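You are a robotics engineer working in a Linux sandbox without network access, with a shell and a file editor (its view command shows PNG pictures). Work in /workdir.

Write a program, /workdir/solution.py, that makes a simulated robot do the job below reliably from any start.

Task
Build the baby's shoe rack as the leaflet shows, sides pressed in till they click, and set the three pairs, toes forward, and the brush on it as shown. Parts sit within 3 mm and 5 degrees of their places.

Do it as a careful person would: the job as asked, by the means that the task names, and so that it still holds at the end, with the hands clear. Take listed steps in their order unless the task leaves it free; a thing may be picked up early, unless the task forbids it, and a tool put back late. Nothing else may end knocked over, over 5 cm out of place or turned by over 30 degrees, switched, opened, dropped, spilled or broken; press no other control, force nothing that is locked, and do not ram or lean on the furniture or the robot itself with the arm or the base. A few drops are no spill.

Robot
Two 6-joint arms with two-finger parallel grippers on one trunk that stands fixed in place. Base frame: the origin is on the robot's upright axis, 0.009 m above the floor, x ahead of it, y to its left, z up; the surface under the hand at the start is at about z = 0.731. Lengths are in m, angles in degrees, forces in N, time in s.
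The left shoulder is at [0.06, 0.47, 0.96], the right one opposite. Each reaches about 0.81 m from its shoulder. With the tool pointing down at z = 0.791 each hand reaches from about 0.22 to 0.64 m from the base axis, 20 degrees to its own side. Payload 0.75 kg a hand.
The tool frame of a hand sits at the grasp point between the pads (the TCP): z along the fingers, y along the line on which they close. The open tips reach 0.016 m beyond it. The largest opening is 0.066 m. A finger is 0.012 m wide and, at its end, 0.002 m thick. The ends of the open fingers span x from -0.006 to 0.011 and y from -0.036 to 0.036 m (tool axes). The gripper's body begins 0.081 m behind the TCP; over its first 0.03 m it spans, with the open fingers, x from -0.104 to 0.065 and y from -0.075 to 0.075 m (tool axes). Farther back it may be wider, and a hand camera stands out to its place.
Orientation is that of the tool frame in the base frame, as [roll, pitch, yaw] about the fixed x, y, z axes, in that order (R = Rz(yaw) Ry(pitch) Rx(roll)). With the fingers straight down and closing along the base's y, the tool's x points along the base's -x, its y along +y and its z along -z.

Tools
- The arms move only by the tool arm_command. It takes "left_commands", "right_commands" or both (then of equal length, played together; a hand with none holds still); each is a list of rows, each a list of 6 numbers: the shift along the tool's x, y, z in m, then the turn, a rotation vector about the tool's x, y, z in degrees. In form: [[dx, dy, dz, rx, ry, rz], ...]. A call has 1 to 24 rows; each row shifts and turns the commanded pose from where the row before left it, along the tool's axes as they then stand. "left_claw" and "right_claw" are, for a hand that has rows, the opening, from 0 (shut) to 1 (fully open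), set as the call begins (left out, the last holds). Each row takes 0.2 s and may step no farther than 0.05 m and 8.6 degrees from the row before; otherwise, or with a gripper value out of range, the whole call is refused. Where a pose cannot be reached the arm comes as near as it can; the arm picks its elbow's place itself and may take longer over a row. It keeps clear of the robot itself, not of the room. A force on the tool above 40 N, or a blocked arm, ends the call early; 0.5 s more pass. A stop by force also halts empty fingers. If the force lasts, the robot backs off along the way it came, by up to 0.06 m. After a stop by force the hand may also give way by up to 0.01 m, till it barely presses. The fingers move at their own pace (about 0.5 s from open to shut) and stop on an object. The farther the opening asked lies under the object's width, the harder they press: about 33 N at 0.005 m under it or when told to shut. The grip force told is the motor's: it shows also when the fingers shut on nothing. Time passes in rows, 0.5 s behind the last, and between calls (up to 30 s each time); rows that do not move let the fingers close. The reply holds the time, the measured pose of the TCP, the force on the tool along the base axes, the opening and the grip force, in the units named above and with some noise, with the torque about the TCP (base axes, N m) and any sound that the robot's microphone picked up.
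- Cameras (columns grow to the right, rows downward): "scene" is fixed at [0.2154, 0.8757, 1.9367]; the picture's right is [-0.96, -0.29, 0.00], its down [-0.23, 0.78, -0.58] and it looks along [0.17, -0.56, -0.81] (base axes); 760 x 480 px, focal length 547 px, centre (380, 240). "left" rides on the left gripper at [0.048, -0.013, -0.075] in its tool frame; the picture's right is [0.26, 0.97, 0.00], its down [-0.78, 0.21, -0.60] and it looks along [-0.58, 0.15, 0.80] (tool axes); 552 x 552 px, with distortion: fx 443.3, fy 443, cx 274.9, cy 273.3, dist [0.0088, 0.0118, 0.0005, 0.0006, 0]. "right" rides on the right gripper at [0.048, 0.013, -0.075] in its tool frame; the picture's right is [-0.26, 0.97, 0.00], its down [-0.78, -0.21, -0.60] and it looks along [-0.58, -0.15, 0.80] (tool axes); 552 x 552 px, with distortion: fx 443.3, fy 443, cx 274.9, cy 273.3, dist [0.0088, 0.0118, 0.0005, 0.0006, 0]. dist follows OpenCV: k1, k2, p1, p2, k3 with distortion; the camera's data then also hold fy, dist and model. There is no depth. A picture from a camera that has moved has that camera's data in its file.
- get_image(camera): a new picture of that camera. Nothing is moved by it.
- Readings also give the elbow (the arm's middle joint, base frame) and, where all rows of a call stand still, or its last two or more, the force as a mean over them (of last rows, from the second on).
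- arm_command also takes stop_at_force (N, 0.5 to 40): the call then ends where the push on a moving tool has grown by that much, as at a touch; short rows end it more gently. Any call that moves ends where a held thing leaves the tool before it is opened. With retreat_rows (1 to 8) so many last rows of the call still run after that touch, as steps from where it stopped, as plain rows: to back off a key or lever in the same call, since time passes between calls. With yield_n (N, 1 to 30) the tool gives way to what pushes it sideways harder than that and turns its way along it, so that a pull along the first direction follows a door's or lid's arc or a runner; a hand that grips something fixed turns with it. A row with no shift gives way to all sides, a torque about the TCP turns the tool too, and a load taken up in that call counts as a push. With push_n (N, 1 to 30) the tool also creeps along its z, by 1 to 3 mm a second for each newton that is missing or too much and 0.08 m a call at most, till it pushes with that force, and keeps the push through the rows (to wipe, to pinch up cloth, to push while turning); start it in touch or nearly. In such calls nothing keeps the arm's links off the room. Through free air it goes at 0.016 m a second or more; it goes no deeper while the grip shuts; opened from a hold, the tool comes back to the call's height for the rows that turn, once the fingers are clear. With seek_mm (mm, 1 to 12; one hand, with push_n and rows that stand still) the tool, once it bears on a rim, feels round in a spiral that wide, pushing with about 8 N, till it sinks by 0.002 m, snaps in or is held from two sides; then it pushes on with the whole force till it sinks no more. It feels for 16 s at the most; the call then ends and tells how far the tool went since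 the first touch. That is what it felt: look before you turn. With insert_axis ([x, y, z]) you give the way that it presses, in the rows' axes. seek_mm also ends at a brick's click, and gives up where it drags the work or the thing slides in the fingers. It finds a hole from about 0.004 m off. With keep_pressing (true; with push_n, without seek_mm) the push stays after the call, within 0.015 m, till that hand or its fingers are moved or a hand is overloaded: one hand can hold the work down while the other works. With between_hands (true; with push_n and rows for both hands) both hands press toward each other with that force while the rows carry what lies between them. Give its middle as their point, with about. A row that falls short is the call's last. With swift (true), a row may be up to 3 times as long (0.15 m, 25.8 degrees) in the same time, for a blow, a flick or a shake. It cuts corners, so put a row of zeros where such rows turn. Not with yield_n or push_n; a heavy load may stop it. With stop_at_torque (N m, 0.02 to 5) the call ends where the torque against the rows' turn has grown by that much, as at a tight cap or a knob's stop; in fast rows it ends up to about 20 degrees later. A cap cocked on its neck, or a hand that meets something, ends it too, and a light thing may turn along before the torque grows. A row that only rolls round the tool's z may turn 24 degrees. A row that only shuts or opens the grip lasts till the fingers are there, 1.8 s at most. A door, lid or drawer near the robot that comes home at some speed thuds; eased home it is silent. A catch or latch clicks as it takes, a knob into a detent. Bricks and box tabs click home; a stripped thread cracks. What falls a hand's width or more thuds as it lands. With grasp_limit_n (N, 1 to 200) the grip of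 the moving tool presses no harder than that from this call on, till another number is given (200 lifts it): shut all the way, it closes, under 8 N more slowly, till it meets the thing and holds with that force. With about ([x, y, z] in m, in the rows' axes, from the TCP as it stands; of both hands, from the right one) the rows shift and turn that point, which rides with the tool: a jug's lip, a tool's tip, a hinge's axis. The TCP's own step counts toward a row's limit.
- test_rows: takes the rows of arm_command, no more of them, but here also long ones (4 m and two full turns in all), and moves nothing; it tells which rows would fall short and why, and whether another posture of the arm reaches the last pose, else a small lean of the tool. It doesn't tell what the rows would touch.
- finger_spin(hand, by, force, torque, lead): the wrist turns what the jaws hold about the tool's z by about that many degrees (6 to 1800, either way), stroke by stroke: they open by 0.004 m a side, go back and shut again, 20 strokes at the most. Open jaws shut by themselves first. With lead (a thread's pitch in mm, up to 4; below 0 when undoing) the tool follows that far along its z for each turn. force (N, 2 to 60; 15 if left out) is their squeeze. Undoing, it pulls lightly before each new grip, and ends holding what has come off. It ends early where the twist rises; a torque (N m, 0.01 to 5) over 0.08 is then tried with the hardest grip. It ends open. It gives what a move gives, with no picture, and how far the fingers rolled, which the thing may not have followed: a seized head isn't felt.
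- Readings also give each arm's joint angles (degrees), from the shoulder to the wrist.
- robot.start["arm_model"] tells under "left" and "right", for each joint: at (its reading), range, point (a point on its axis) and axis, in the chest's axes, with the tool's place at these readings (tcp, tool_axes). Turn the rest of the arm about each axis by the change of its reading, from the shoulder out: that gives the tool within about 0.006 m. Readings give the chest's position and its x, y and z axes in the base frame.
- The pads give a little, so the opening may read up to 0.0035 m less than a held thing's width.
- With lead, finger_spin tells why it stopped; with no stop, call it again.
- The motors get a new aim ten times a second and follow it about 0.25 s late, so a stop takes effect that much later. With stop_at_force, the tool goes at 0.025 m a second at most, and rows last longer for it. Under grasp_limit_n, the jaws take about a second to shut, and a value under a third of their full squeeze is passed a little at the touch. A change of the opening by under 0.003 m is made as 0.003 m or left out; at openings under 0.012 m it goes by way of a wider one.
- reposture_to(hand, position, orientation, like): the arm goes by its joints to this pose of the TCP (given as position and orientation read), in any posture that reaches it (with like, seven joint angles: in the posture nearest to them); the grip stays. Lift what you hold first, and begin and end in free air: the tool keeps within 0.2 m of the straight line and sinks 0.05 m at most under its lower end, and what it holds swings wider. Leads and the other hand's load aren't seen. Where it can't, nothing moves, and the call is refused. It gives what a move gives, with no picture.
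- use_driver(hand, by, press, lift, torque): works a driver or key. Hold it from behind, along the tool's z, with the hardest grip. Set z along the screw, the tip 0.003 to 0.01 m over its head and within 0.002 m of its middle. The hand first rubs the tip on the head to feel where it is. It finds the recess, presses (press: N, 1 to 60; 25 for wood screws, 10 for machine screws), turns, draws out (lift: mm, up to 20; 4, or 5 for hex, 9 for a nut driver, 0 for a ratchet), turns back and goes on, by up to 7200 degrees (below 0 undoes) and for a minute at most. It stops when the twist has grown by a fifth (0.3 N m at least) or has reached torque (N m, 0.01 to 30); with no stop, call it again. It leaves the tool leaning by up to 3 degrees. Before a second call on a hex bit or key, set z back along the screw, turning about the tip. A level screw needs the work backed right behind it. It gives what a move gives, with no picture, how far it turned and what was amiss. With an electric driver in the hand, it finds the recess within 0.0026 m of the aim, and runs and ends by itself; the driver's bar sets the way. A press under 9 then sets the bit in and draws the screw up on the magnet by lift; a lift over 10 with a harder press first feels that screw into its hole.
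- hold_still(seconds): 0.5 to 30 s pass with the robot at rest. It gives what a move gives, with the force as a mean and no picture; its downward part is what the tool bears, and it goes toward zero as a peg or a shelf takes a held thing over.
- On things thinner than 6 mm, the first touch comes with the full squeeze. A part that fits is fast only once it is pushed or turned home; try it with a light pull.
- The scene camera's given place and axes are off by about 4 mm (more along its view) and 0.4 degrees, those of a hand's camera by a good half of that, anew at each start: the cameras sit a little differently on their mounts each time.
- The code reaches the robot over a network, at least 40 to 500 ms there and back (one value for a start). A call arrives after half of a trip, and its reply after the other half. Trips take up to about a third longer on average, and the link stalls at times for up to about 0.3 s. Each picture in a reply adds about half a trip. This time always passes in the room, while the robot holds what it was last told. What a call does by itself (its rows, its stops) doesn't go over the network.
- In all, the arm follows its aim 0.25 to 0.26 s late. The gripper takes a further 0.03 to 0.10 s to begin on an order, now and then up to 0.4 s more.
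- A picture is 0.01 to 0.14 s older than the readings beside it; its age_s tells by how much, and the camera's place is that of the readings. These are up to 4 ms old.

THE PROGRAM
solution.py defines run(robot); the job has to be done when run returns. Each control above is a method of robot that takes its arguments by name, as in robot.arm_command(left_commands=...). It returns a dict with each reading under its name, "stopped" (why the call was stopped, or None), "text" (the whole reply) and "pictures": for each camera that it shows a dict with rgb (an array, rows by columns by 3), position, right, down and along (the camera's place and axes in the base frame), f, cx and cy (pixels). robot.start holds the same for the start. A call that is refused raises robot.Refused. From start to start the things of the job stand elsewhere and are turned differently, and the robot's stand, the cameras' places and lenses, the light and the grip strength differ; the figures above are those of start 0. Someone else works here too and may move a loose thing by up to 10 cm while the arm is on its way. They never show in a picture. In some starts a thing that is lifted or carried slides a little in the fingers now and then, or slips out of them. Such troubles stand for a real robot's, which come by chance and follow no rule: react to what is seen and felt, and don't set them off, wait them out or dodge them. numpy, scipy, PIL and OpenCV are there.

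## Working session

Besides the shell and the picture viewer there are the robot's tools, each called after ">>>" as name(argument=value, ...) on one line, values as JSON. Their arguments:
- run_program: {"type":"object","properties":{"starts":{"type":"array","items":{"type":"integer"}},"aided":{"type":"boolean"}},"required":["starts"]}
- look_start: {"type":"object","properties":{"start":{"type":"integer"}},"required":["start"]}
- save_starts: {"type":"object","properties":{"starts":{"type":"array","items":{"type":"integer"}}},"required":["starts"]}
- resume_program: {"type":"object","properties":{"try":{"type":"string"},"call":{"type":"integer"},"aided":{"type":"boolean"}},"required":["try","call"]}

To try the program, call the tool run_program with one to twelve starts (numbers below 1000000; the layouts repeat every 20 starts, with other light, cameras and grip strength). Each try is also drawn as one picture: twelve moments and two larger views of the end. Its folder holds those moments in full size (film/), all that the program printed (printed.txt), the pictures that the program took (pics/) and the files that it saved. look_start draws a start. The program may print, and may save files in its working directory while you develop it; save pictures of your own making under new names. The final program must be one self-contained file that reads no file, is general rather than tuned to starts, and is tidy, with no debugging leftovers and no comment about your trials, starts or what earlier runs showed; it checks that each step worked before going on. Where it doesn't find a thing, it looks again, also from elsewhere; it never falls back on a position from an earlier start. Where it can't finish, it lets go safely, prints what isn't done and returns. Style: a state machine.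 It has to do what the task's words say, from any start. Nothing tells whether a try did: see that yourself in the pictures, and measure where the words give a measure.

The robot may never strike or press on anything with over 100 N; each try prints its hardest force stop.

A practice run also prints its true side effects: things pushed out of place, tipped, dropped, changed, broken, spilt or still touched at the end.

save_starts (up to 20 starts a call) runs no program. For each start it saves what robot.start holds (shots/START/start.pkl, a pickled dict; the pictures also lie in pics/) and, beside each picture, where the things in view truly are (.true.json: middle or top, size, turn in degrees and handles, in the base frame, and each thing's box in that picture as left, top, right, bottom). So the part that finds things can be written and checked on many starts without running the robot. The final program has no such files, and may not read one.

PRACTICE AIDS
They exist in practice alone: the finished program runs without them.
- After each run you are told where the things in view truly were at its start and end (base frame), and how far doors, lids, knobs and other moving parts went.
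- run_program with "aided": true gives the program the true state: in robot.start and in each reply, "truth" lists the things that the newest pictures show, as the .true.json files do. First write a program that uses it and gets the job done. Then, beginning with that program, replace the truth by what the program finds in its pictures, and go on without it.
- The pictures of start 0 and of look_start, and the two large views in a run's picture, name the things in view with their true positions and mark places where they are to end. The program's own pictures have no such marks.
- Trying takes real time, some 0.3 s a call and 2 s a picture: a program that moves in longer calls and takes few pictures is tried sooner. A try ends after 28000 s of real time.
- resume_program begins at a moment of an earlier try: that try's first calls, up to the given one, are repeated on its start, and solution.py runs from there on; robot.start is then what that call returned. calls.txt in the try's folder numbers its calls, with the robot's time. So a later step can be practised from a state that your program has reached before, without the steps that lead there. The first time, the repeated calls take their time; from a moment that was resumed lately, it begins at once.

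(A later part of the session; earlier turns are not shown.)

```bash
cd /workdir; cat src/60_room.py src/65_search.py
```

```text
# -------------------------------------------------------------------- room

LYING, SLID = spread(1, 1, 0.01, 0.001, 0.001, 1), spread(5, 1, 5, 3, 6, 2)
PUSHED = LYING * [12, 12, 1, 1, 1, 3]
# The robot's platform, arm bases and mast, and the bounds that the arms keep to, in the base frame.
FIXTURES = np.array([[-500, -640, 770, 171, 640, 832], [-80, 375, 832, 145, 565, 905],
                     [-80, -565, 832, 145, -375, 905], [-80, -40, 832, 40, 40, 2000],
                     [-900, -999, 0, 999, -665, 2000], [-900, 790, 0, 999, 999, 2000],
                     [890, -999, 0, 999, 999, 2000]], float)
TABLE_TOP = np.array([[-2000.0, -2000.0, -300.0, 2000.0, 2000.0, 0.0]])
MAP_CELL = 3.0
MAP = np.stack(np.meshgrid(np.arange(130, 880, MAP_CELL), np.arange(-690, 720, MAP_CELL)), -1)


def scatter(shape, cov):
    """The largest standard deviation of any of a shape's corners along any axis."""
    motion = np.vstack([adjoint(shift(*-corner))[:3] for corner in corners(shape.bounds)])
    return np.sqrt(((motion @ cov) * motion).sum(1).max())


def skin(shape):
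    """Points along the edges of a shape's solids."""
    return np.vstack([np.linspace(a, b, int(norm(a - b) / 14) + 2) for box in shape.solids
                      for a, b in itertools.combinations(corners(box), 2) if (a != b).sum() == 1])


class Obstacles:
    """Boxes in the world, given as (boxes, pose) pairs, and distances to them."""

    def __init__(self, bodies):
        frames = np.array([inverse(pose @ shift(*(box[:3] + box[3:]) / 2)) for boxes, pose in bodies for box in boxes])
        self.axes, self.origin = frames[:, :3, :3], frames[:, :3, 3:]
        self.half = np.array([(box[3:] - box[:3]) / 2 for boxes, _ in bodies for box in boxes])[:, :, None]

    def distance(self, points):
        excess = np.abs(self.axes @ points.T + self.origin) - self.half
        return (np.sqrt(np.square(np.maximum(excess, 0)).sum(1)) + np.minimum(excess.max(1), 0)).min(0)


class Part(Frame):
    """A thing on the table; `known` tells whether its pose can be trusted."""

    def __init__(self, belief, shape):
        super().__init__(belief, None, np.eye(4), np.zeros(6))
        self.shape, self.known, self.slot = shape, False, None
        self.misses, self.redos, self.home, self.failed_grasps = 0, 0, None, []

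    def settle(self, parent, local, sigma):
        self.put(parent, local, sigma)
        self.known, self.misses = True, 0
        if self.home is None:
            self.home = self.pose[:3, 3]

    def flatten(self, level):
        """Takes the part to stand upright on a level."""
        pose = shift(*self.pose[:2, 3], level) @ turn(2, heading(self.pose))
        self.settle(self.parent, self.local @ inverse(self.pose) @ pose, spread(3, 3, 0.2, 0.2, 0.2, 3))

    def scatter(self, other=None):
        jacobian = self.relative(other)[1]
        return scatter(self.shape, jacobian @ self.belief.cov @ jacobian.T)


class Room:
    """The robot and all that is known about the things round it."""

    def __init__(self, robot):
        self.robot, self.belief = robot, Belief()
        self.base = Frame(self.belief, None, shift(z=-740), spread(0, 0, 10, 0, 0, 0))
        self.arms = [Arm(self, hand) for hand in HANDS]
        frame = Frame(self.belief, self.base, picture_pose(robot.start["pictures"]["scene"]),
                      spread(4, 4, 8, 0.4, 0.4, 0.4))
        self.scene = Record(name="scene", frame=frame, palette=Palette(), arm=None, shots=0)
        shapes = [PLINTH, HOLDER, LEAFLET, SIDE, SIDE, *[SLAT] * 6, RAIL, RAIL, *SHOES.values(), BRUSH]
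        self.parts = [Part(self.belief, shape) for shape in shapes]
        self.plinth, self.holder, self.leaflet = self.parts[:3]
        self.pieces = self.parts[3:]
        self.rack, self.clicked, self.table = PLINTH, False, None
        self.random = np.random.default_rng(0)

    def call(self, control, **arguments):
        try:
            reply = getattr(self.robot, control)(**arguments)
        except self.robot.Refused as refusal:
            raise Trouble(f"{control} was refused: {refusal}") from refusal
        self.clicked |= any(sound in str(reply.get("heard")) for sound in ("snap", "click"))
        for arm in self.arms:
            arm.read(reply)
        return reply

    def other(self, arm):
        return self.arms[arm is self.arms[0]]

    def holder_of(self, part):
        return next((arm for arm in self.arms if arm.held is part), None)

    def missing(self):
        return [part for part in self.parts if not part.known and part is not self.leaflet]

    def solids(self, without=()):
        return [(FIXTURES, self.base.pose)] + [(part.shape.solids, part.pose) for part in self.parts
                                               if part.known and part not in without]

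    def obstacles(self, without=(), more=()):
        """All that is in the arms' way; things not found yet may stand anywhere on the table."""
        unknown = 105 if not self.holder.known else 35 if self.missing() else 0
        return Obstacles([(TABLE_TOP, shift(z=unknown)), *self.solids(without), *more])

    def bodies(self, view, without=()):
        to_camera = inverse(view.pose)
        return [(part.shape, to_camera @ part.pose) for part in self.parts if part.known and part not in without]

    def built(self):
        return [self.plinth] + [part for part in self.pieces if part.slot and part.shape in GUIDED]

    def fill(self, slot, part):
        """Notes that a part is in its slot, and brings the shape of the whole rack up to date."""
        part.slot = slot
        if part.shape in GUIDED:
            boxes = [(apply(member.relative(self.plinth)[0], (box[:3] + box[3:]) / 2), (box[3:] - box[:3]) / 2, paint)
                     for member in self.built() for box, paint in zip(member.shape.boxes, member.shape.paints)]
            self.rack = BoxShape("rack", *[(*np.column_stack([middle - half, middle + half]).ravel(), paint, SHARP)
                                           for middle, half, paint in boxes])

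    def hide_robot(self, view):
        """Blanks what the arms may cover in a view."""
        to_camera = inverse(view.pose)
        for arm in self.arms:
            own = arm is view.camera.arm
            for finger in finger_points(FINGER_HULL, arm.gap):
                view.cover(view.clear, apply(to_camera @ arm.tool.pose, finger), 4 if own else 2)
            if not own:
                centres, radii = arm.spheres(arm.tool.q)
                for centre, radius in zip(apply(to_camera, centres), radii):
                    if centre[2] > radius:
                        view.cover(view.clear, centre + radius * BALL, 1)
        view.cover(view.clear, apply(to_camera @ self.base.pose, PLATFORM_SKIN), 1)

    def shoot(self, camera):
        """Takes a picture; a hand's camera is checked against its fingers."""
        picture = self.robot.get_image(camera=camera.name)["pictures"][camera.name]
        arm = camera.arm
        if arm:
            arm.note_pose(picture_pose(picture) @ inverse(arm.mount))
            self.belief.fade(arm.tool.slack, JOINT_SLACK, 0.5)
        view = View(picture, camera)
        camera.shots, camera.view = camera.shots + 1, view
        if arm and camera.shots <= 8 and arm.gap > 30:
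            pose, jacobian = arm.fingers.relative(camera.frame)
            fit = fit_shape(view, FingerShape(arm.gap), pose, jacobian @ self.belief.cov @ jacobian.T, [])
            if fit and fit.share > 0.6:
                self.belief.fuse(jacobian, fit.information, fit.pull)
        view.pose = camera.frame.pose
        self.hide_robot(view)
        return view

    def match(self, view, part, widen=None):
        """Fits a part to a view and takes the result in if it is convincing.

        With `widen`, the part is allowed to have moved by that much.
        """
        arm, shape = self.holder_of(part), part.shape
        pose, jacobian = (arm.glimpse if arm and view.camera is arm.camera else part).relative(view.camera.frame)
        if not view.shows(apply(pose, corners(shape.bounds))):
            return None
        if arm and shape.name == "shoe":
            shape = ShoeShape(shape.paint, shape.curve, np.clip(arm.gap / arm.grasp.width, 0.8, 0.93))
        cov = jacobian @ self.belief.cov @ jacobian.T + (0 if widen is None else covariance(widen, part.local))
        fit = fit_shape(view, shape, pose, cov, self.bodies(view, [part]))
        if fit:
            needed = np.interp(scatter(shape, cov), [1.5, 4, 12, 30], [6, 14, 26, 45])
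            fit.good = fit.share > 0.62 and fit.count * fit.share > needed and fit.surprise < 5
            fit.absent = fit.share < 0.5 and fit.count > 18
            if fit.good:
                if widen is not None:
                    part.blur(widen)
                self.belief.fuse(jacobian, fit.information, fit.pull)
                view.pose = view.camera.frame.pose
                view.learn_colours(fit)
        return fit

    def track_rack(self, view):
        """Notices if the rack has been pushed, by fitting it as a whole."""
        pose, jacobian = self.plinth.relative(view.camera.frame)
        cov, others = jacobian @ self.belief.cov @ jacobian.T, self.bodies(view, self.built())
        still = fit_shape(view, self.rack, pose, cov, others)
        if still and still.count > 30 and still.share < 0.9:
            moved = fit_shape(view, self.rack, pose, cov + covariance(PUSHED, self.plinth.local), others)
            note("  rack", still.count, still.share, moved and moved.share, moved and fmt(moved.twist))
            if moved and moved.share > max(0.72, still.share + 0.07):
                self.plinth.blur(PUSHED)
                self.belief.fuse(jacobian, moved.information / 9, moved.pull / 9)

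    def observe(self, camera):
        """Takes a picture and brings all that it shows up to date."""
        view = self.shoot(camera)
        if self.plinth.known:
            self.track_rack(view)
        for part in sorted(self.parts, key=lambda p: (p is not self.plinth, p.known and p.scatter(camera.frame))):
            if part.known and part is not self.leaflet:
                loose = part.parent is None and part is not self.plinth
                fit = self.match(view, part, LYING * [0.3, 0.3, 1, 1, 1, 0.2] if loose else None)
                if fit and not fit.good and fit.count > 18 and not part.slot and part is not self.plinth:
                    fit = self.match(view, part, SLID if self.holder_of(part) else LYING * [5, 5, 1, 1, 1, 2])
                if fit:
                    part.misses = 0 if fit.good else part.misses + fit.absent
                view.fits[part] = fit
        return view

    def sight(self, view, plane):
        """How well a view shows points that no known thing covers; 1 is from 300 mm straight above."""
        mask = view.clear.copy()
        for shape, pose in self.bodies(view):
            for box in shape.solids:
                if apply(view.pose @ pose, corners(box))[:, 2].max() > plane[0, 0, 2] - 8:
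                    view.cover(mask, apply(pose, corners(box)), 0)
        points = apply(inverse(view.pose), plane)
        seen = sample(mask, view.pixels(points), cv2.INTER_NEAREST) * (points[..., 2] > 50)
        return seen * (300 * (view.pose[2, 3] - plane[..., 2]) / np.square(points).sum(2)) ** 2

    def paint_map(self, views, paints, height):
        """For each cell of a level plane: how much it looks like the paints, and whether it was seen."""
        total, weights = np.zeros(MAP.shape[:2], np.float32), np.zeros(MAP.shape[:2], np.float32)
        plane = np.dstack([MAP, np.full(MAP.shape[:2], height)])
        for view in views:
            points = apply(inverse(view.pose), plane)
            weight = self.sight(view, plane)
            total += weight * sample(view.chance(paints), view.pixels(points))
            weights += weight
        return total / np.maximum(weights, 1e-9), np.float32(weights > 0)

    def map_table(self, views):
        """Notes for each cell of the map how far it lies inside what was seen to be the table top."""
        bare = np.uint8(self.paint_map(views, [TABLE], 0)[0] > 0.5)
        for part in self.parts:
            if part.known and part is not self.leaflet:
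                cells = (apply(part.pose, corners(part.shape.bounds))[:, :2] - MAP[0, 0]) / MAP_CELL
                cv2.fillConvexPoly(bare, cv2.convexHull(np.int32(cells)), 1)
        bare = np.pad(cv2.medianBlur(bare, 5), 20)
        top = binary_fill_holes(cv2.morphologyEx(bare, cv2.MORPH_CLOSE, np.ones((17, 17), np.uint8)))
        labels = cv2.connectedComponents(np.uint8(top))[1]
        top = np.uint8(labels == np.bincount(labels[top]).argmax())
        self.table = MAP_CELL * cv2.distanceTransform(top, cv2.DIST_L2, 3)[20:-20, 20:-20]

    def inland(self, points):
        return sample(self.table, (points[..., :2] - MAP[0, 0]) / MAP_CELL)

    def candidates(self, views, shape, rest, count):
        """Poses at which a shape, resting in the pose `rest` but anywhere, fits the colours best."""
        box = apply(rest, corners(shape.bounds))
        half, middle = np.ptp(box, axis=0)[:2] / 2, box.mean(0)
        shoe = shape.name == "shoe"
        height = 25 if shape is FULL_HOLDER else box[:, 2].max() - (9 if shoe else 3)
        paint, seen = self.paint_map(views, list(set(shape.paints) - {DARK}), height)
        span = MAP_CELL * np.arange(-int(norm(half) / MAP_CELL) - 7, int(norm(half) / MAP_CELL) + 8)
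        offsets = np.stack(np.meshgrid(span, span), -1)
        yaws = np.arange(0, 180, 4 if half.max() > 80 else 10) * DEG
        scores = []
        for yaw in yaws:
            excess = np.abs(offsets @ turn(2, yaw)[:2, :2]) - half
            inside = excess.max(2) < (-3 if shoe else 0)
            kernel = 2.0 * inside / inside.sum()
            for axis in (0, 1):
                rim = (excess[..., axis] > 5) & (excess[..., axis] < 16) & (excess[..., 1 - axis] < 0)
                kernel -= 0.7 * rim / rim.sum()
            scores.append(cv2.filter2D(paint - 0.25 * seen, -1, np.float32(kernel), borderType=cv2.BORDER_CONSTANT))
        best, which = np.max(scores, 0), np.argmax(scores, 0)
        poses = []
        while len(poses) < count and best.max() > 0.55:
            cell = np.unravel_index(best.argmax(), best.shape)
            spot = shift(*MAP[cell]) @ turn(2, yaws[which[cell]])
            best[(np.abs((MAP - MAP[cell]) @ spot[:2, :2]) < half * 0.7 + 6).all(2)] = 0
            poses.append([spot @ turn(2, flip) @ shift(*-middle[:2]) @ rest for flip in (0, np.pi)])
        return poses

    def appraise(self, views, shape, pose, cov):
        """Fits a supposed part to the views that show it best, and rates the outcome."""
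        middle, rating = apply(pose, corners(shape.bounds).mean(0)), np.zeros(3)
        views = [view for view in views if view.shows(apply(inverse(view.pose) @ pose, corners(shape.bounds)))]

        def worth(view):
            pixels = view.pixels(apply(inverse(view.pose) @ pose, skin(shape)))
            return sample(view.clear, pixels, cv2.INTER_NEAREST).mean() ** 2 / norm(view.pose[:3, 3] - middle)

        for view in sorted(views, key=worth, reverse=True)[:3]:
            fit = fit_shape(view, shape, inverse(view.pose) @ pose, cov, self.bodies(view))
            if fit:
                rating += fit.count * np.array([1, fit.share, fit.quality])
                if fit.share < 0.4 and fit.count > 25:
                    break
                pose = pose @ from_twist(fit.twist)
                cov = np.linalg.solve(np.eye(6) + cov @ fit.information, cov) + covariance(0.4 * LYING, pose)
        count = max(rating[0], 1e-6)
        return Record(shape=shape, pose=pose, share=rating[1] / count, quality=rating[2] / count,
                      good=rating[1] > max(0.66 * count, 25), scatter=scatter(shape, cov))

    def discover(self, views, parts, rests=(np.eye(4),), sigma=LYING * [5, 5, 1, 1, 1, 3]):
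        """Looks in the views for unknown parts that are all of one kind."""
        shape = parts[0].shape
        finds = [max((self.appraise(views, variant, pose, covariance(sigma, pose)) for variant in variants_of(shape)
                      for pose in pair[:1 + (shape not in REVERSIBLE)]), key=lambda find: find.quality)
                 for rest in rests for pair in self.candidates(views, shape, rest, 2 * len(parts) + 2)]
        parts = list(parts)
        for find in sorted(finds, key=lambda find: -find.quality):
            core = apply(find.pose, (skin(shape) + corners(shape.bounds).mean(0)) / 2)
            if parts and find.good and Obstacles(self.solids()).distance(core).min() > 0:
                part = parts.pop()
                part.shape = find.shape
                part.settle(None, find.pose, LYING * [1 + find.scatter, 1 + find.scatter, 1, 1, 1, 1.5])

    def discover_leaflet(self, view):
        """Finds the leaflet's stand, which faces the robot from the back of the table."""
        stand = turn(2, -90 * DEG) @ turn(0, -30 * DEG)
        finds = [self.appraise([view], LEAFLET, shift(x, y) @ stand, covariance(spread(30, 30, 3, 0.5, 0.5, 5), stand))
                 for x in range(620, 820, 60) for y in range(-200, 300, 70)]
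        find = max(finds, key=lambda find: find.quality * find.good)
        if find.good:
            self.leaflet.settle(None, find.pose, LYING)


PLATFORM_SKIN = skin(Record(solids=FIXTURES[:1]))
BALL = unit(np.array([point for point in itertools.product((-1, 0, 1), repeat=3) if any(point)], float)) * 1.05


# ------------------------------------------------- searching for a lost part

@functools.cache
def patches(shape):
    """Points spread evenly over a shape's surface, with their normals and paints."""
    random, boxes = np.random.default_rng(0), shape.boxes
    size = boxes[:, 3:] - boxes[:, :3]
    area = np.tile(size.prod(1)[:, None] / size, 2).ravel()
    box, face = np.divmod(random.choice(len(area), 900, p=area / area.sum()), 6)
    normal = np.vstack([-np.eye(3), np.eye(3)])[face]
    point = boxes[box, :3] + size[box] * np.clip(random.random((900, 3)) + normal, 0, 1)
    beside = (point + 0.1 * normal)[:, None]
    bare = np.flatnonzero(~((beside > boxes[:, :3]) & (beside < boxes[:, 3:])).all(2).any(1))[:240]
    return np.float32(point[bare]), np.float32(normal[bare]), shape.paints[box[bare]]


class Novelty:
    """For each pixel of a view and each paint: how much better that paint fits than what is known to be there."""

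    STEP = 3

    def __init__(self, room, view):
        self.view = view
        chances = np.dstack([view.chance([paint])[::self.STEP, ::self.STEP] for paint in range(DARK + 1)])
        size = chances.shape[:2]
        rays = view.rays(self.STEP * np.indices(size)[::-1].reshape(2, -1).T)
        depth, expected = (values.reshape(size) for values in cast(rays, room.bodies(view)))
        down = rays.reshape(*size, 3) @ view.pose[:3, :3].T
        floor = view.pose[2, 3] / np.maximum(-down[..., 2], 0.01)
        plain = np.ones_like(view.clear)
        for shape, pose in room.bodies(view):
            if shape.name in ("shoe", "leaflet"):
                view.cover(plain, apply(pose, skin(shape)), 6)
        on_table = room.inland(view.pose[:3, 3] + floor[..., None] * down) > 6
        explained = np.float32((plain[::self.STEP, ::self.STEP] == 0) | ~on_table & (expected == TABLE))
        for paint in set(expected.ravel()):
            near = cv2.dilate(np.uint8(expected == paint), np.ones((3, 3), np.uint8))
            explained = np.minimum(explained + near * chances[..., paint], 1)
        gain = np.log((chances + 0.1) / (explained[..., None] + 0.1)) * view.clear[::self.STEP, ::self.STEP, None]
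        self.gain, self.depth = np.float32(gain), np.minimum(depth, floor)

    def at(self, points, paints):
        """The gain of points that are given in the world; hidden ones have none."""
        to_camera = np.float32(inverse(self.view.pose))
        points = apply(to_camera, points)
        cells = np.clip(self.view.pixels(points) / self.STEP + 0.5, 0, np.array(self.depth.shape[::-1]) - 1)
        column, row = np.moveaxis(cells.astype(int), -1, 0)
        return self.gain[row, column, paints] * (points[..., 2] < self.depth[row, column] + 2)


def rate_poses(novelties, shape, poses):
    """How much a shape in each of the poses would explain."""
    point, normal, paint = patches(shape)
    axes = np.float32(poses[:, :3, :3].transpose(0, 2, 1))
    points, normals = point @ axes + np.float32(poses[:, None, :3, 3]), normal @ axes
    rating = np.minimum(points[..., 2].min(1) + 1, 0) * 0.02 * len(novelties)
    for novelty in novelties:
        sight = unit(novelty.view.pose[:3, 3] - poses[:, :3, 3])
        rating += (np.maximum(normals @ np.float32(sight)[:, :, None], 0)[..., 0] * novelty.at(points, paint)).mean(1)
    return rating


def stack_poses(positions, rotations):
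    poses = np.tile(np.eye(4), (len(positions), 1, 1))
    poses[:, :3, :3], poses[:, :3, 3] = rotations.as_matrix(), positions
    return poses


def anneal(novelties, shape, poses, steps, count):
    """The best pose that a swarm finds from the given ones, in ever smaller steps, and its rating."""
    random, middle = np.random.default_rng(0), shift(*corners(shape.bounds).mean(0))
    half = (shape.bounds[3:] - shape.bounds[:3]) / 2
    reach = np.r_[1 + half / 60, 1.2 / np.sqrt(half @ half - half ** 2)]
    for step in (*steps, 0):
        rating = rate_poses(novelties, shape, poses)
        elite = poses[np.argsort(-rating)[:count // 10]]
        twists = step * reach * random.standard_normal((count, 6)) * (random.random((count, 6)) < 0.6)
        moves = middle @ stack_poses(twists[:, :3], Rotation.from_rotvec(twists[:, 3:])) @ inverse(middle)
        poses = np.vstack([elite, elite[np.arange(count) % len(elite)] @ moves])
    return poses[0], rating.max()


def rough_pose(room, novelties, shape):
    """Where a shape explains the most of what is new in the views, or None if there is no such place."""
    random = room.random
    cells = MAP[room.table > 0]
    points = np.column_stack([cells[random.integers(len(cells), size=400000)], 170 * random.random(400000) ** 2])
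    gain = sum(np.max([novelty.at(points, paint) for paint in set(shape.paints)], 0) for novelty in novelties)
    points = points[np.argsort(-gain)[:500]]
    a, b = points[random.integers(len(points), size=(2, 30000))]
    length = 2 * shape.bounds[3 + long_axis(shape)]
    pairs = np.argsort(np.abs(norm(b - a) / length - 0.55) > 0.4, kind="stable")[:2000]
    way = unit(b - a)[pairs]
    angles = np.column_stack([np.arctan2(way[:, 1], way[:, 0]), -np.arcsin(way[:, 2]) * random.integers(2, size=2000),
                              np.pi / 2 * random.integers(4, size=2000)])
    poses = stack_poses((a + b)[pairs] / 2, Rotation.from_euler("ZYX", angles))
    poses = poses @ turn(2, -90 * DEG * long_axis(shape)) @ shift(*-corners(shape.bounds).mean(0))
    pose, rating = anneal(novelties, shape, poses, (9, 7, 5, 4, 3, 2, 1.5), 300)
    note("rough", shape.name, pose[:3, 3], rating)
    return pose if rating > 0.05 else None


def turned_finds(room, novelties, shape, pose):
    """Fits a shape to the views in each way in which it may be turned in a rough pose."""
    views, middle = [novelty.view for novelty in novelties], shift(*corners(shape.bounds).mean(0))
    for face, flip in itertools.product(range(2 if shape in BARS else 4), range(1 + (shape not in REVERSIBLE))):
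        start = pose @ middle @ turn(long_axis(shape), face * np.pi / 2) @ turn(2, flip * np.pi) @ inverse(middle)
        near, rating = anneal(novelties, shape, start[None], (4, 3, 2.5, 2, 1.5, 1, 0.7), 80)
        for variant in variants_of(shape):
            find = room.appraise(views, variant, near, tumbled(shape))
            find = room.appraise(views, variant, find.pose, tumbled(shape) / 9)
            find.rating, find.near = rating, near
            yield find


def tumbled(shape):
    """The covariance of a pose that was found by colours alone."""
    half = (shape.bounds[3:] - shape.bounds[:3]) / 2
    return np.diag(np.square(np.r_[1.5 + half / 40, 2.5 / np.sqrt(half @ half - half ** 2)]))
```

```bash
cd /workdir; cat src/70_motion.py src/75_plan.py
```

```text
# ------------------------------------------------------- moving and looking

OWN_BODY = Obstacles([(FIXTURES[:4], np.eye(4))])


def clearance(arm, q, gap, obstacles, load=None):
    """The free room round the fingers and their load, and that round the rest of the arm.

    The robot keeps its distance from itself by its readings, so these have to leave room too.
    """
    points = np.vstack([*finger_points(FINGER_SKIN, gap), *([] if load is None else [load])])
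    centres, radii = arm.spheres(q)
    distance = obstacles.distance(np.vstack([centres, apply(arm.tool.frames(q)[6], points)]))
    fingers, body = distance[len(radii):].min(), (distance[:len(radii)] - radii).min()
    if centres[:len(GRIPPER), 0].min() < 300:
        read = shift(*SHOULDER[arm.hand]) @ links(q)[6]
        distance = OWN_BODY.distance(apply(read, np.vstack([GRIPPER[:, :3], points[:2 * len(FINGER_SKIN)]]))) - 12
        fingers = min(fingers, distance[len(GRIPPER):].min())
        body = min(body, (distance[:len(GRIPPER)] - GRIPPER[:, 3]).min())
    return fingers, body


def leeway_of(arm):
    """A function that tells the least free room of an arm in a posture, as things stand now."""
    obstacles, other = arm.room.obstacles([arm.held]), arm.room.other(arm)
    load = apply(arm.held.local, skin(arm.held.shape)) if arm.held else None

    def bulk(which, q):
        centres, radii = which.spheres(q)
        return np.vstack([centres, apply(which.tool.frames(q)[6], [0, 0, -30])]), np.append(radii, 58)

    their_centres, their_radii = bulk(other, other.tool.q)

    def leeway(q):
        centres, radii = bulk(arm, q)
        between = (norm(centres[:, None] - their_centres) - radii[:, None] - their_radii).min()
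        return min(*clearance(arm, q, arm.gap if arm.held else OPEN, obstacles, load), between - 15)
    return leeway


def raised(arm, q, level, retreat):
    """The posture `q` with the tool lifted to a level and drawn in, farther than asked if need be."""
    pose, solve = arm.tool.frames(q)[6], arm.tool.solver(DEG)
    inward = unit((SHOULDER[arm.hand] - pose[:3, 3]) * [1, 1, 0])
    for draw in range(retreat, retreat + 121, 15) if pose[2, 3] < level or retreat else ():
        lifted = solve(shift(*draw * inward + max(level - pose[2, 3], 0) * UP) @ pose)
        if lifted is not None and np.abs(lifted - q).max() < 80 * DEG:
            return lifted
    return q


def detours(arm, ends):
    """Yields pairs of postures to pass between two ends: up, over and down at first, then at random."""
    for retreat, level in itertools.product((0, 100, 220), (0, 100, 140, 180, 230, 280, 340)):
        yield [raised(arm, q, level, retreat) for q in ends]
    random = arm.room.random
    for _ in range(150):
        yield [np.clip(q + random.uniform(0, 0.7) * (arm.rest - q + random.normal(0, 0.4, 6)), JOINT_LOW, JOINT_HIGH)
               for q in ends]


def route(arm, goal):
    """A free way to a posture, as low as may be and with a load over the table; None if there is none."""
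    leeway, start = leeway_of(arm), arm.target
    ends = [(arm.tool.frames(q)[6, :3, 3], leeway(q)) for q in (start, goal)]
    brink = arm.held and min(70, *arm.room.inland(np.array([end for end, _ in ends])) - 15)

    def free(q):
        spot = arm.tool.frames(q)[6, :3, 3]
        if arm.held and arm.room.inland(spot[None])[0] < brink:
            return False
        return leeway(q) > min(20, *(room - 2 + 0.15 * norm(spot - end) for end, room in ends))

    for between in detours(arm, (start, goal)) if ends[1][1] > 0 else ():
        stops = [start, *between, goal]
        if all(free(q) for a, b in zip(stops, stops[1:])
               for q in np.linspace(a, b, int(norm((b - a) * [600, 600, 400, 200, 250, 140]) / 22) + 2)[1:]):
            return [b for a, b in zip(stops, stops[1:]) if b is not a for _ in range(2)] or [goal]
    return None


def travel(arm, goal):
    path, other = route(arm, goal), arm.room.other(arm)
    if path is None and not other.held and other.target is not other.rest and goal is not arm.rest:
        travel(other, other.rest)
        path = route(arm, goal)
    if path is None:
        raise Trouble(f"no free way for the {arm.hand} arm")
    arm.follow(path, None if arm.held else OPEN)
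    arm.lessons = 0


def vantages(arm, targets, distances, count, lowest=35):
    """Yields free postures that aim the hand's camera at one of the targets, with what it would see.

    While one is being looked at, the arm is supposed to be in it.
    """
    random, solve, leeway = arm.room.random, arm.tool.solver(), leeway_of(arm)
    to_tool, postures = inverse(arm.camera.frame.local), []
    for _ in range(60 * count):
        azimuth, roll = random.uniform(-np.pi, np.pi, 2)
        q = solve(shift(*targets[random.integers(len(targets))]) @ turn(2, azimuth)
                  @ turn(1, random.uniform(90 + lowest, 175) * DEG) @ turn(2, roll)
                  @ shift(z=-random.uniform(*distances)) @ turn(0, random.uniform(-20, 4) * DEG) @ to_tool)
        if q is not None and abs(q[3]) < 100 * DEG and q[4] > 18 * DEG and -95 * DEG < q[0] * arm.sign < 40 * DEG:
            postures.append(q)
            if len(postures) == 2 * count:
                break
    now, view = arm.tool.q, copy.copy(arm.camera.view)
    try:
        for q in itertools.islice((q for q in postures if leeway(q) > 30), count):
            arm.tool.q = q
            view.follow_camera()
            arm.room.hide_robot(view)
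            yield q, view
    finally:
        arm.tool.q = now


def foresee(room, view, parts):
    """The belief as it would be after these parts were found in a view."""
    belief = copy.deepcopy(room.belief)
    for part in parts:
        pose, jacobian = part.relative(view.camera.frame)
        if view.shows(apply(pose, corners(part.shape.bounds))):
            edges = expected_edges(view, part.shape, pose, room.bodies(view, [part]))
            if plainness(edges).sum() > 18:
                information = edges.motion.T * plainness(edges) @ edges.motion / (0.4 + 0.01 * len(edges.pixel))
                belief.fuse(jacobian, softening(information, part.shape) @ information, np.zeros(6))
    return belief


def look_from_best(options):
    """Takes a picture from the best of (score, arm, posture) that can be got to, if any."""
    for _, arm, q in sorted(options, key=lambda option: 0.05 * norm(option[2] - option[1].target) - option[0]):
        path = route(arm, q)
        if path:
            arm.follow(path, OPEN)
            return arm.room.observe(arm.camera)
    return None


def calibrate(arm):
    """Looks at the plinth from many sides, which tells the errors of the arm and its camera."""
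    room, views = arm.room, []
    for _ in range(14):
        reach = 0 if len(views) < 2 else 70
        targets = apply(room.plinth.pose, corners([-reach, -reach, 16, reach, reach, 16]))
        options = []
        for q, view in vantages(arm, targets, (340, 430) if len(views) < 2 else (270, 380), 25, 50):
            if arm.tool.pose[2, 3] > 170:
                pose, jacobian = room.plinth.relative(arm.camera.frame)
                seen = plainness(expected_edges(view, PLINTH, pose, [])).sum()
                news = np.linalg.slogdet(jacobian @ room.belief.cov @ jacobian.T + np.diag(np.square(2 * FINE)))
                options.append((min(seen, 100) / 8 + (news[1] if views else 0), arm, q))
        view = look_from_best(options)
        if view and view.fits[room.plinth] and view.fits[room.plinth].good:
            views.append(view)
        if len(views) == 7:
            return views
    raise Trouble(f"the {arm.hand} camera doesn't find the plinth")


def sweep(room, views, wanted, most, level=15):
    """Adds views until the wanted cells of the map have been seen well enough."""
    plane = np.dstack([MAP, np.full(MAP.shape[:2], level)])[::5, ::5]
    lack = np.maximum(0.5 * wanted[::5, ::5] - sum(room.sight(view, plane) for view in views), 0)
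    for _ in range(most):
        if not (lack > 0.2).any():
            break
        options = [(np.minimum(room.sight(view, plane), lack).sum() / 20, arm, q) for arm in room.arms if not arm.held
                   for q, view in vantages(arm, plane[lack > 0.2], (290, 420), 25, 50)
                   if arm.tool.pose[2, 3] > 170 and arm.tool.pose[0, 3] < 640]
        view = look_from_best([option for option in options if option[0] > 0.25])
        if not view:
            break
        views.append(view)
        lack = np.maximum(lack - room.sight(view, plane), 0)
    return views


def look_round(room, points):
    """Takes close views of some points, each from as new a side as can be."""
    views, middle, size = [], points.mean(0), norm(np.ptp(points, axis=0))

    def worth(view):
        sighted = apply(inverse(view.pose), points)
        pixels, side = view.pixels(sighted), unit(view.pose[:3, 3] - middle)
        bare = cast(view.rays(pixels), room.bodies(view))[0] > sighted[:, 2] - 5
        return 3 * (bare * sample(view.clear, pixels, cv2.INTER_NEAREST)).mean() \
            + min([1] + [norm(side - unit(earlier.pose[:3, 3] - middle)) for earlier in views])

    for _ in range(3):
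        view = look_from_best([(worth(view), arm, q) for arm in room.arms if not arm.held
                               for q, view in vantages(arm, [middle], (170 + size / 4, 260 + size / 3), 40, 30)])
        views += [view] if view else []
    return views


def inspect(room, part, tolerance, reference=None, arms=None, most=4):
    """Looks at a part until its pose is known well enough; False if it isn't seen where it should be."""
    size = norm(np.ptp(corners(part.shape.bounds), axis=0))
    targets = apply(part.pose, (skin(part.shape) + 2 * corners(part.shape.bounds).mean(0)) / 3)
    seen = misses = 0
    for _ in range(most):
        jacobian, options = part.relative(reference)[1], []
        for arm in arms or [arm for arm in room.arms if not arm.held]:
            for q, view in vantages(arm, targets, (130 + size / 5, 260 + size / 3), 40, 20):
                belief = foresee(room, view, {part: 0, room.plinth: 0})
                options.append((-np.log(max(scatter(part.shape, jacobian @ belief.cov @ jacobian.T), 0.7 * tolerance)),
                                arm, q))
        view = look_from_best(options)
        fit = view and view.fits[part]
        seen, misses = seen + bool(fit and fit.good), misses + bool(fit and fit.absent)
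        if misses > seen + 1 or seen > misses and part.scatter(reference) < tolerance:
            break
    return seen > misses


# ---------------------------------------------------------------- planning

APPROACH = 60.0
DETOUR = 3.5
TIER = GROOVE_FLOOR + np.array(STEP_HEIGHT)


class Slot:
    """A place on the plinth; `depth` is how far a part runs between others on its way down into it.

    A bar may also enter its notches a little rolled, which keeps the fingers off the tier behind it.
    """

    def __init__(self, shape, x, y, z, depth):
        self.shape, self.depth = shape, depth
        turns = (0, np.pi) if shape in REVERSIBLE else (0,)
        rolls = np.array([0, 4.5, -4.5, 9, -9] if shape in BARS else [0]) * DEG
        self.poses = [shift(x, y, z) @ turn(2, angle) for angle in turns]
        self.entries = [pose @ shift(z=10 + 7 * abs(roll)) @ turn(0, roll) @ shift(z=-10)
                        for roll in rolls for pose in self.poses]

    def nearest(self, pose):
        return max(self.poses, key=lambda goal: goal[:3, 0] @ pose[:3, 0])

    def error(self, pose):
        """How far a pose on the plinth is from this place, in millimetres; 5 degrees count as 3 mm."""
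        offset, box = inverse(self.nearest(pose)) @ pose, corners(self.shape.bounds)
        moved = apply(offset, box) - box
        return max(norm(moved.mean(0)), 0.6 * norm(to_twist(offset)[3:]) / DEG, 0.7 * np.abs(moved[:, 2]).max())


def bar_slots(shape, notches):
    return [Slot(shape, 0, NOTCH_Y[notch], TIER[notch // 4] - 16, 16) for notch in notches]


def pair_slots(paint, x, y, z):
    return [Slot(SHOES[paint, curve], x - 24 * curve, y, z, 15) for curve in (1, -1)]


STEPS = [[Slot(SIDE, x, 0, GROOVE_FLOOR, PLINTH_TOP - GROOVE_FLOOR) for x in (-GROOVE_X, GROOVE_X)],
         bar_slots(SLAT, (0, 1, 2, 4, 5, 6)),
         bar_slots(RAIL, (3, 7)),
         pair_slots(RED, -50, -76.5, TIER[0]) + pair_slots(YELLOW, 50, -76.5, TIER[0]),
         pair_slots(TEAL, -50, 53.5, TIER[1]),
         [Slot(BRUSH, 50, 52, TIER[1], 2)]]


def by_cost(options):
    return sorted(options, key=lambda option: option.cost)


def grasps_of(shape, face, width, top, depth, contacts, most_roll=90, crosswise=False):
    """Ways to hold a part that lies on a face; a contact is (place along the part, place across it, cost).

    The hand may lean along the part. It may also roll round it, which gives more reach: then one
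    fingertip bears low on the near face and the other finger on the far upper edge. Once lifted, the
    part mostly turns square to the fingers.
    """
    grasps, frame = [], inverse(resting(shape, face)) @ turn(2, 90 * DEG * long_axis(shape))
    for (along, across, cost), flip, lean, roll in itertools.product(
            contacts, (0, 180), range(-60, 61, 10), (0, 8, -8, 16, -16, 24, -24, 30, -30, 36, -36, 42, -42)):
        sin, cos = abs(np.sin(roll * DEG)), np.cos(roll * DEG)
        low = max(top - (depth + width * sin) / cos, 1.7 + 6 * sin + 5.1 * cos * abs(np.sin(lean * DEG)))
        overlap = (top - low) * cos - width * sin
        if abs(roll) <= most_roll and overlap > 2:
            gap = width / cos + overlap * max(0, sin / cos - 0.1)
            section = frame @ shift(along, across) @ turn(2, (flip + 90 * crosswise) * DEG)
            rolled = shift(0, -np.sign(roll) * width / 2, low) @ turn(0, roll * DEG) @ shift(y=np.sign(roll) * gap / 2)
            hand = turn(1, (180 + lean) * DEG) @ shift(*-FINGERTIP)
            square = Record(width=width, tool=section @ shift(z=top - overlap) @ hand, cost=cost + (lean / 30) ** 2,
                            up=frame[:3, 2], roll=0, firm=abs(roll) <= 16 and cost < 3)
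            grasp = Record(width=gap, tool=section @ rolled @ hand, cost=square.cost + (abs(roll) / 8) ** 1.5,
                           up=square.up, roll=roll, firm=square.firm)
            square.outcomes, grasp.outcomes = [square], [square] if abs(roll) <= 8 else [square, grasp]
            grasps.append(grasp)
    return grasps


@functools.cache
def grasps_for(shape, face):
    """All the ways to hold a part that lies on a face, handiest first."""
    if shape is SIDE:
        across = 27.5 * (face - 2)
        kinds = [(40, 10, 9, [(-30, across, 0), (-62, across, 3)], 8)] if face else \
            [(10, 95, 23, [(34, 0, 0), (16, 0, 1), (55, 0, 1.5)], 0)]
    elif shape is SLAT:
        kinds = [(16, 16, 9, [(x, 0, abs(x) / 20) for x in (0, 30, -30, 65, -65, 92, -92, 118, -118)])]
    elif shape is RAIL:
        kinds = [(*((16, 32), (32, 16))[face % 2], 10, [(x, 0, abs(x) / 15) for x in (0, 25, -25, 55, -55, 90, -90)])]
    elif shape is BRUSH:
        kinds = [(*((22, 26, 8), (26, 22, 11), (22, 26, 21), (26, 22, 11))[face],
                  [(y, 0, abs(y) / 16) for y in (0, 16, -16, 32, -32)])]
    else:
        kinds = [(28.5, 24, 13, [(12, 0, 0), (27, 0, 1), (38, 0, 3)], 16), (35, 16, 8, [(-21, 0, 6)], 8),
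                 (4.5, 29, 11, [(25, across, 4) for across in (12.5, -12.5)])]
    return by_cost(grasp for kind in kinds for grasp in grasps_of(shape, face, *kind))


@functools.cache
def touches_for(shape, face):
    """All the ways to set the shut fingertips on top of a bar that lies on a face."""
    frame, touches = inverse(resting(shape, face)) @ turn(2, 90 * DEG * long_axis(shape)), []
    top = apply(inverse(frame), corners(shape.bounds))[:, 2].max()
    for along, across, flip, lean, roll in itertools.product(
            (0, 45, -45, 85, -85), (0, 3, -3), (0, 180), range(-45, 46, 15), (0, 16, -16, 30, -30)):
        spot = shift(along, across, top + abs(lean) / 12) @ turn(2, flip * DEG) @ turn(0, roll * DEG)
        touch = Record(width=0, tool=frame @ spot @ turn(1, (180 + lean) * DEG) @ shift(*-FINGERTIP), up=frame[:3, 2],
                       cost=abs(along) / 100 + abs(across) / 2 + (lean / 30) ** 2 + abs(roll) / 20)
        touch.outcomes = [touch]
        touches.append(touch)
    return by_cost(touches)


# Round one of a side's teeth, with the fingertips on the floors of the notches: this can't slip in a push.
TOOTH_GRASPS = by_cost(grasps_of(SIDE, 0, 15, 95, 6, [(36, 0, 0)], 0, True))


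def stance(arm, pose, grasp, obstacles):
    """What it costs an arm to take or leave a part in a pose, and how far to open; None if it can't."""
    tool, solve = pose @ grasp.tool, arm.tool.solver()
    low = solve(tool)
    high = None if low is None else solve(shift(z=APPROACH) @ tool)
    if high is None or np.abs(high - low).max() > 45 * DEG:
        return None
    fingers, body = clearance(arm, low, grasp.width + 4, obstacles)
    if fingers < 1.5 or body < 4:
        return None
    body = min(body, *clearance(arm, high, OPEN, obstacles))
    if body < 4:
        return None
    margin, play = max((min(play, 4, 1.3 * clearance(arm, low, grasp.width + 2 * play, obstacles)[0]), play)
                       for play in (2, 3, 4.5, 7))
    strain = (max(0, 45 - high[2] / DEG, 60 - low[2] / DEG) / 22) ** 2 + max(0, 25 - min(low[4], high[4]) / DEG) / 15
    tilt = np.median(np.abs(pose[2, :3]))
    return Record(arm=arm, grasp=grasp, pose=pose, play=play, gap=grasp.width + 2 * play,
                  cost=grasp.cost / 2 + 0.6 * (4 - margin) + max(0, 20 - body) / 10 + strain + 8 * tilt)


def stances(room, poses, grasps, obstacles, slack=2.5, limit=np.inf):
    """The stances that cost at most `slack` more than the cheapest, in the order of their cost."""
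    found = []
    for grasp, arm, pose in itertools.product(grasps, room.arms, poses):
        if grasp.cost / 2 > limit:
            break
        option = stance(arm, pose, grasp, obstacles)
        if option:
            found.append(option)
            limit = min(limit, option.cost + slack)
    return by_cost(option for option in found if option.cost <= limit)


def takes_of(room, part):
    """The ways to take a part, or the way in which it is held."""
    arm = room.holder_of(part)
    if arm:
        hold = Record(width=arm.grasp.width, tool=inverse(part.local), cost=0, firm=arm.grasp.firm)
        hold.outcomes = [hold]
        return [Record(arm=arm, cost=0, grasp=hold)]
    grasps = [copy.copy(grasp) for grasp in grasps_for(part.shape, 0)]
    for grasp in grasps:
        grasp.cost += 3 * sum(norm(grasp.tool[:3, 2] - failed.tool[:3, 2]) < 0.1 for failed in part.failed_grasps)
    return stances(room, [part.pose], by_cost(grasps), room.obstacles([part]))


def best_pair(firsts, poses, obstacles, limit=np.inf):
    """The cheapest (cost, first, second) that joins a stance to one with the same hold in one of the poses."""
    best = (limit, None, None)
    for first in firsts:
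        square, *others = first.grasp.outcomes
        for pose in poses if first.cost + square.cost / 2 < best[0] else ():
            second = stance(first.arm, pose, square, obstacles)
            if second and first.cost + second.cost < best[0] \
                    and all(stance(first.arm, pose, grasp, obstacles) for grasp in others):
                best = (first.cost + second.cost, first, second)
    return best


def resting_spots(room, part, on_rack):
    """Yields free places where a part can wait: on the table, or also on the plinth or a tier."""
    filled = sum(other.slot is not None for other in room.pieces)
    plinth, uniform = room.plinth.pose, room.random.uniform
    others = Obstacles(room.solids([part]))
    outline = skin(part.shape)
    outline[:, 2] = np.maximum(outline[:, 2], 14)
    for attempt in range(4000):
        flip = turn(2, np.pi * room.random.integers(2))
        if on_rack and attempt % 3 == 0 and filled < 2:
            pose = plinth @ shift(uniform(-50, 50), 0, PLINTH_TOP) @ turn(2, uniform(-90, 90) * DEG) @ flip
            room_needed = 12
        elif on_rack and attempt % 3 == 0 and filled >= 10:
            y, z = ((-80, TIER[0]), (50, TIER[1]))[attempt % 2]
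            pose, room_needed = plinth @ shift(uniform(-85, 85), y, z) @ turn(2, uniform(-35, 35) * DEG) @ flip, 3
        else:
            pose = shift(uniform(250, 680), uniform(-600, 640)) @ turn(2, uniform(0, np.pi)) @ flip
            room_needed = 12 if room.inland(apply(pose, outline)).min() > 25 else np.inf
        if others.distance(apply(pose, outline)).min() > room_needed:
            yield pose


def plan_move(room, part, slot):
    """The move that brings a part to a slot, or to a spot from which it can be brought there, if any."""
    obstacles, takes = room.obstacles([part]), takes_of(room, part)
    goals = [room.plinth.pose @ pose for pose in slot.entries]
    cost, take, leave = best_pair([take for take in takes if take.grasp.firm], goals, obstacles)
    move = take and Record(part=part, slot=slot, cost=cost, take=take, leave=leave)
    if takes and cost > DETOUR + takes[0].cost:
        leaves = stances(room, goals, [grasp for grasp in grasps_for(part.shape, 0)
                                       if grasp.firm and not grasp.roll], obstacles)
        for spot in itertools.islice(resting_spots(room, part, True), 150 if leaves else 0):
            usable = [take for take in takes[:40] if take.grasp.firm or spot[2, 3] < 20]
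            there, take, leave = best_pair(usable, [spot], obstacles, cost - DETOUR - leaves[0].cost)
            if take:
                onward, final, _ = best_pair(leaves[:40], [spot], obstacles, cost - DETOUR - there)
                if final:
                    cost = there + onward + DETOUR
                    move = Record(part=part, slot=None, cost=cost, take=take, leave=leave)
    return move


def future_obstacles(room, part):
    """The obstacles with the rack as it will stand when a part's turn has come."""
    last = max(i for i, step in enumerate(STEPS) if any(slot.shape is part.shape for slot in step))
    return room.obstacles([part], [(slot.shape.solids, room.plinth.pose @ slot.poses[0])
                                   for step in STEPS[:last + 1] for slot in step])


def effort(room, part, pose, obstacles, limit=np.inf):
    """What it costs at least to take a part from a pose."""
    return min((take.cost for take in stances(room, [pose], grasps_for(part.shape, 0), obstacles, 0, limit)),
               default=np.inf)


def gets_walled_in(room, part):
    later = effort(room, part, part.pose, future_obstacles(room, part))
    return later > 1.5 and later > effort(room, part, part.pose, room.obstacles([part])) + 1.2


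def plan_parking(room, part):
    """The move that brings a part to a spot on the table where it will be easy to take, if any."""
    obstacles, later, takes = room.obstacles([part]), future_obstacles(room, part), takes_of(room, part)
    cost, move = np.inf, None
    for spot in itertools.islice(resting_spots(room, part, False), 200 if takes else 0):
        there, take, leave = best_pair(takes[:40], [spot], obstacles, cost)
        onward = 2 * effort(room, part, spot, later, min(3, (cost - there) / 2)) if take else np.inf
        if there + onward < cost:
            cost = there + onward
            move = Record(part=part, slot=None, cost=cost, take=take, leave=leave)
    return move


def plan_drag(room, part):
    """The move that draws a part over the table, under the fingertips, to where it is easier to take, if any.

    Drawn straight across its length, a narrow part would tip over.
    """
    obstacles, later = room.obstacles([part]), future_obstacles(room, part)
    touches = stances(room, [part.pose], touches_for(part.shape, 0), obstacles)[:60]
    others, outline = Obstacles(room.solids([part])[1:]), apply(part.pose, skin(part.shape))
    near, brink = min(6, others.distance(outline).min() - 1), min(25, room.inland(outline).min())
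    now = min(12, effort(room, part, part.pose, later))
    cost, move = np.inf, None
    for length, slant in itertools.product((40, 70, 100), np.arange(15, 360, 15) * DEG) if touches else ():
        way = length * unit(turn(2, slant)[:3, :3] @ part.pose[:3, long_axis(part.shape)] * [1, 1, 0])
        swept = np.vstack([outline + share * way for share in np.linspace(0.15, 1, 7)])
        if others.distance(swept).min() > near and room.inland(swept).min() >= brink:
            there, take, leave = best_pair(touches, [shift(*way) @ part.pose], obstacles)
            onward = effort(room, part, leave.pose, later, now - 1) if take else np.inf
            total = there / 2 + onward + length / 100 + 5 * np.sin(slant) ** 4
            if total < cost:
                cost, move = total, Record(part=part, slot=None, cost=total, take=take, leave=leave)
    return move


def over_plinth(room, part):
    points = apply(part.relative(room.plinth)[0], skin(part.shape))
    return ((np.abs(points[:, :2]) < PLINTH.bounds[3:5] - 4).all(1) & (points[:, 2] > 20)).any()


def moves_toward(room, slots):
    """Yields what might be done next toward filling the slots, most urgent first; None where it can't."""
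    loose = [part for part in room.pieces if not part.slot]
    due = [part for part in loose if any(slot.shape is part.shape for slot in slots)]
    middle = np.mean([part.home for part in due], 0)
    slots = sorted(slots, key=lambda slot: -norm((room.plinth.pose @ slot.poses[0])[:3, 3] - middle))
    held = [arm.held for arm in room.arms if arm.held]
    for part in held or [part for part in loose if over_plinth(room, part)]:
        here = part.relative(room.plinth)[0]
        for slot in sorted(slots, key=lambda slot: min(slot.error(here), 15)):
            if slot.shape is part.shape:
                yield plan_move(room, part, slot)
        yield plan_parking(room, part)
    if held:
        return
    for part in loose:
        if part.shape is not SIDE and gets_walled_in(room, part):
            yield plan_parking(room, part)
    for slot in slots:
        moves = [plan_move(room, part, slot) for part in due if part.shape is slot.shape]
        yield min(filter(None, moves), key=lambda move: move.cost, default=None)
    for part in sorted(loose, key=lambda part: min(norm(part.pose[:3, 3] - other.pose[:3, 3]) for other in due)):
        yield plan_parking(room, part)
```

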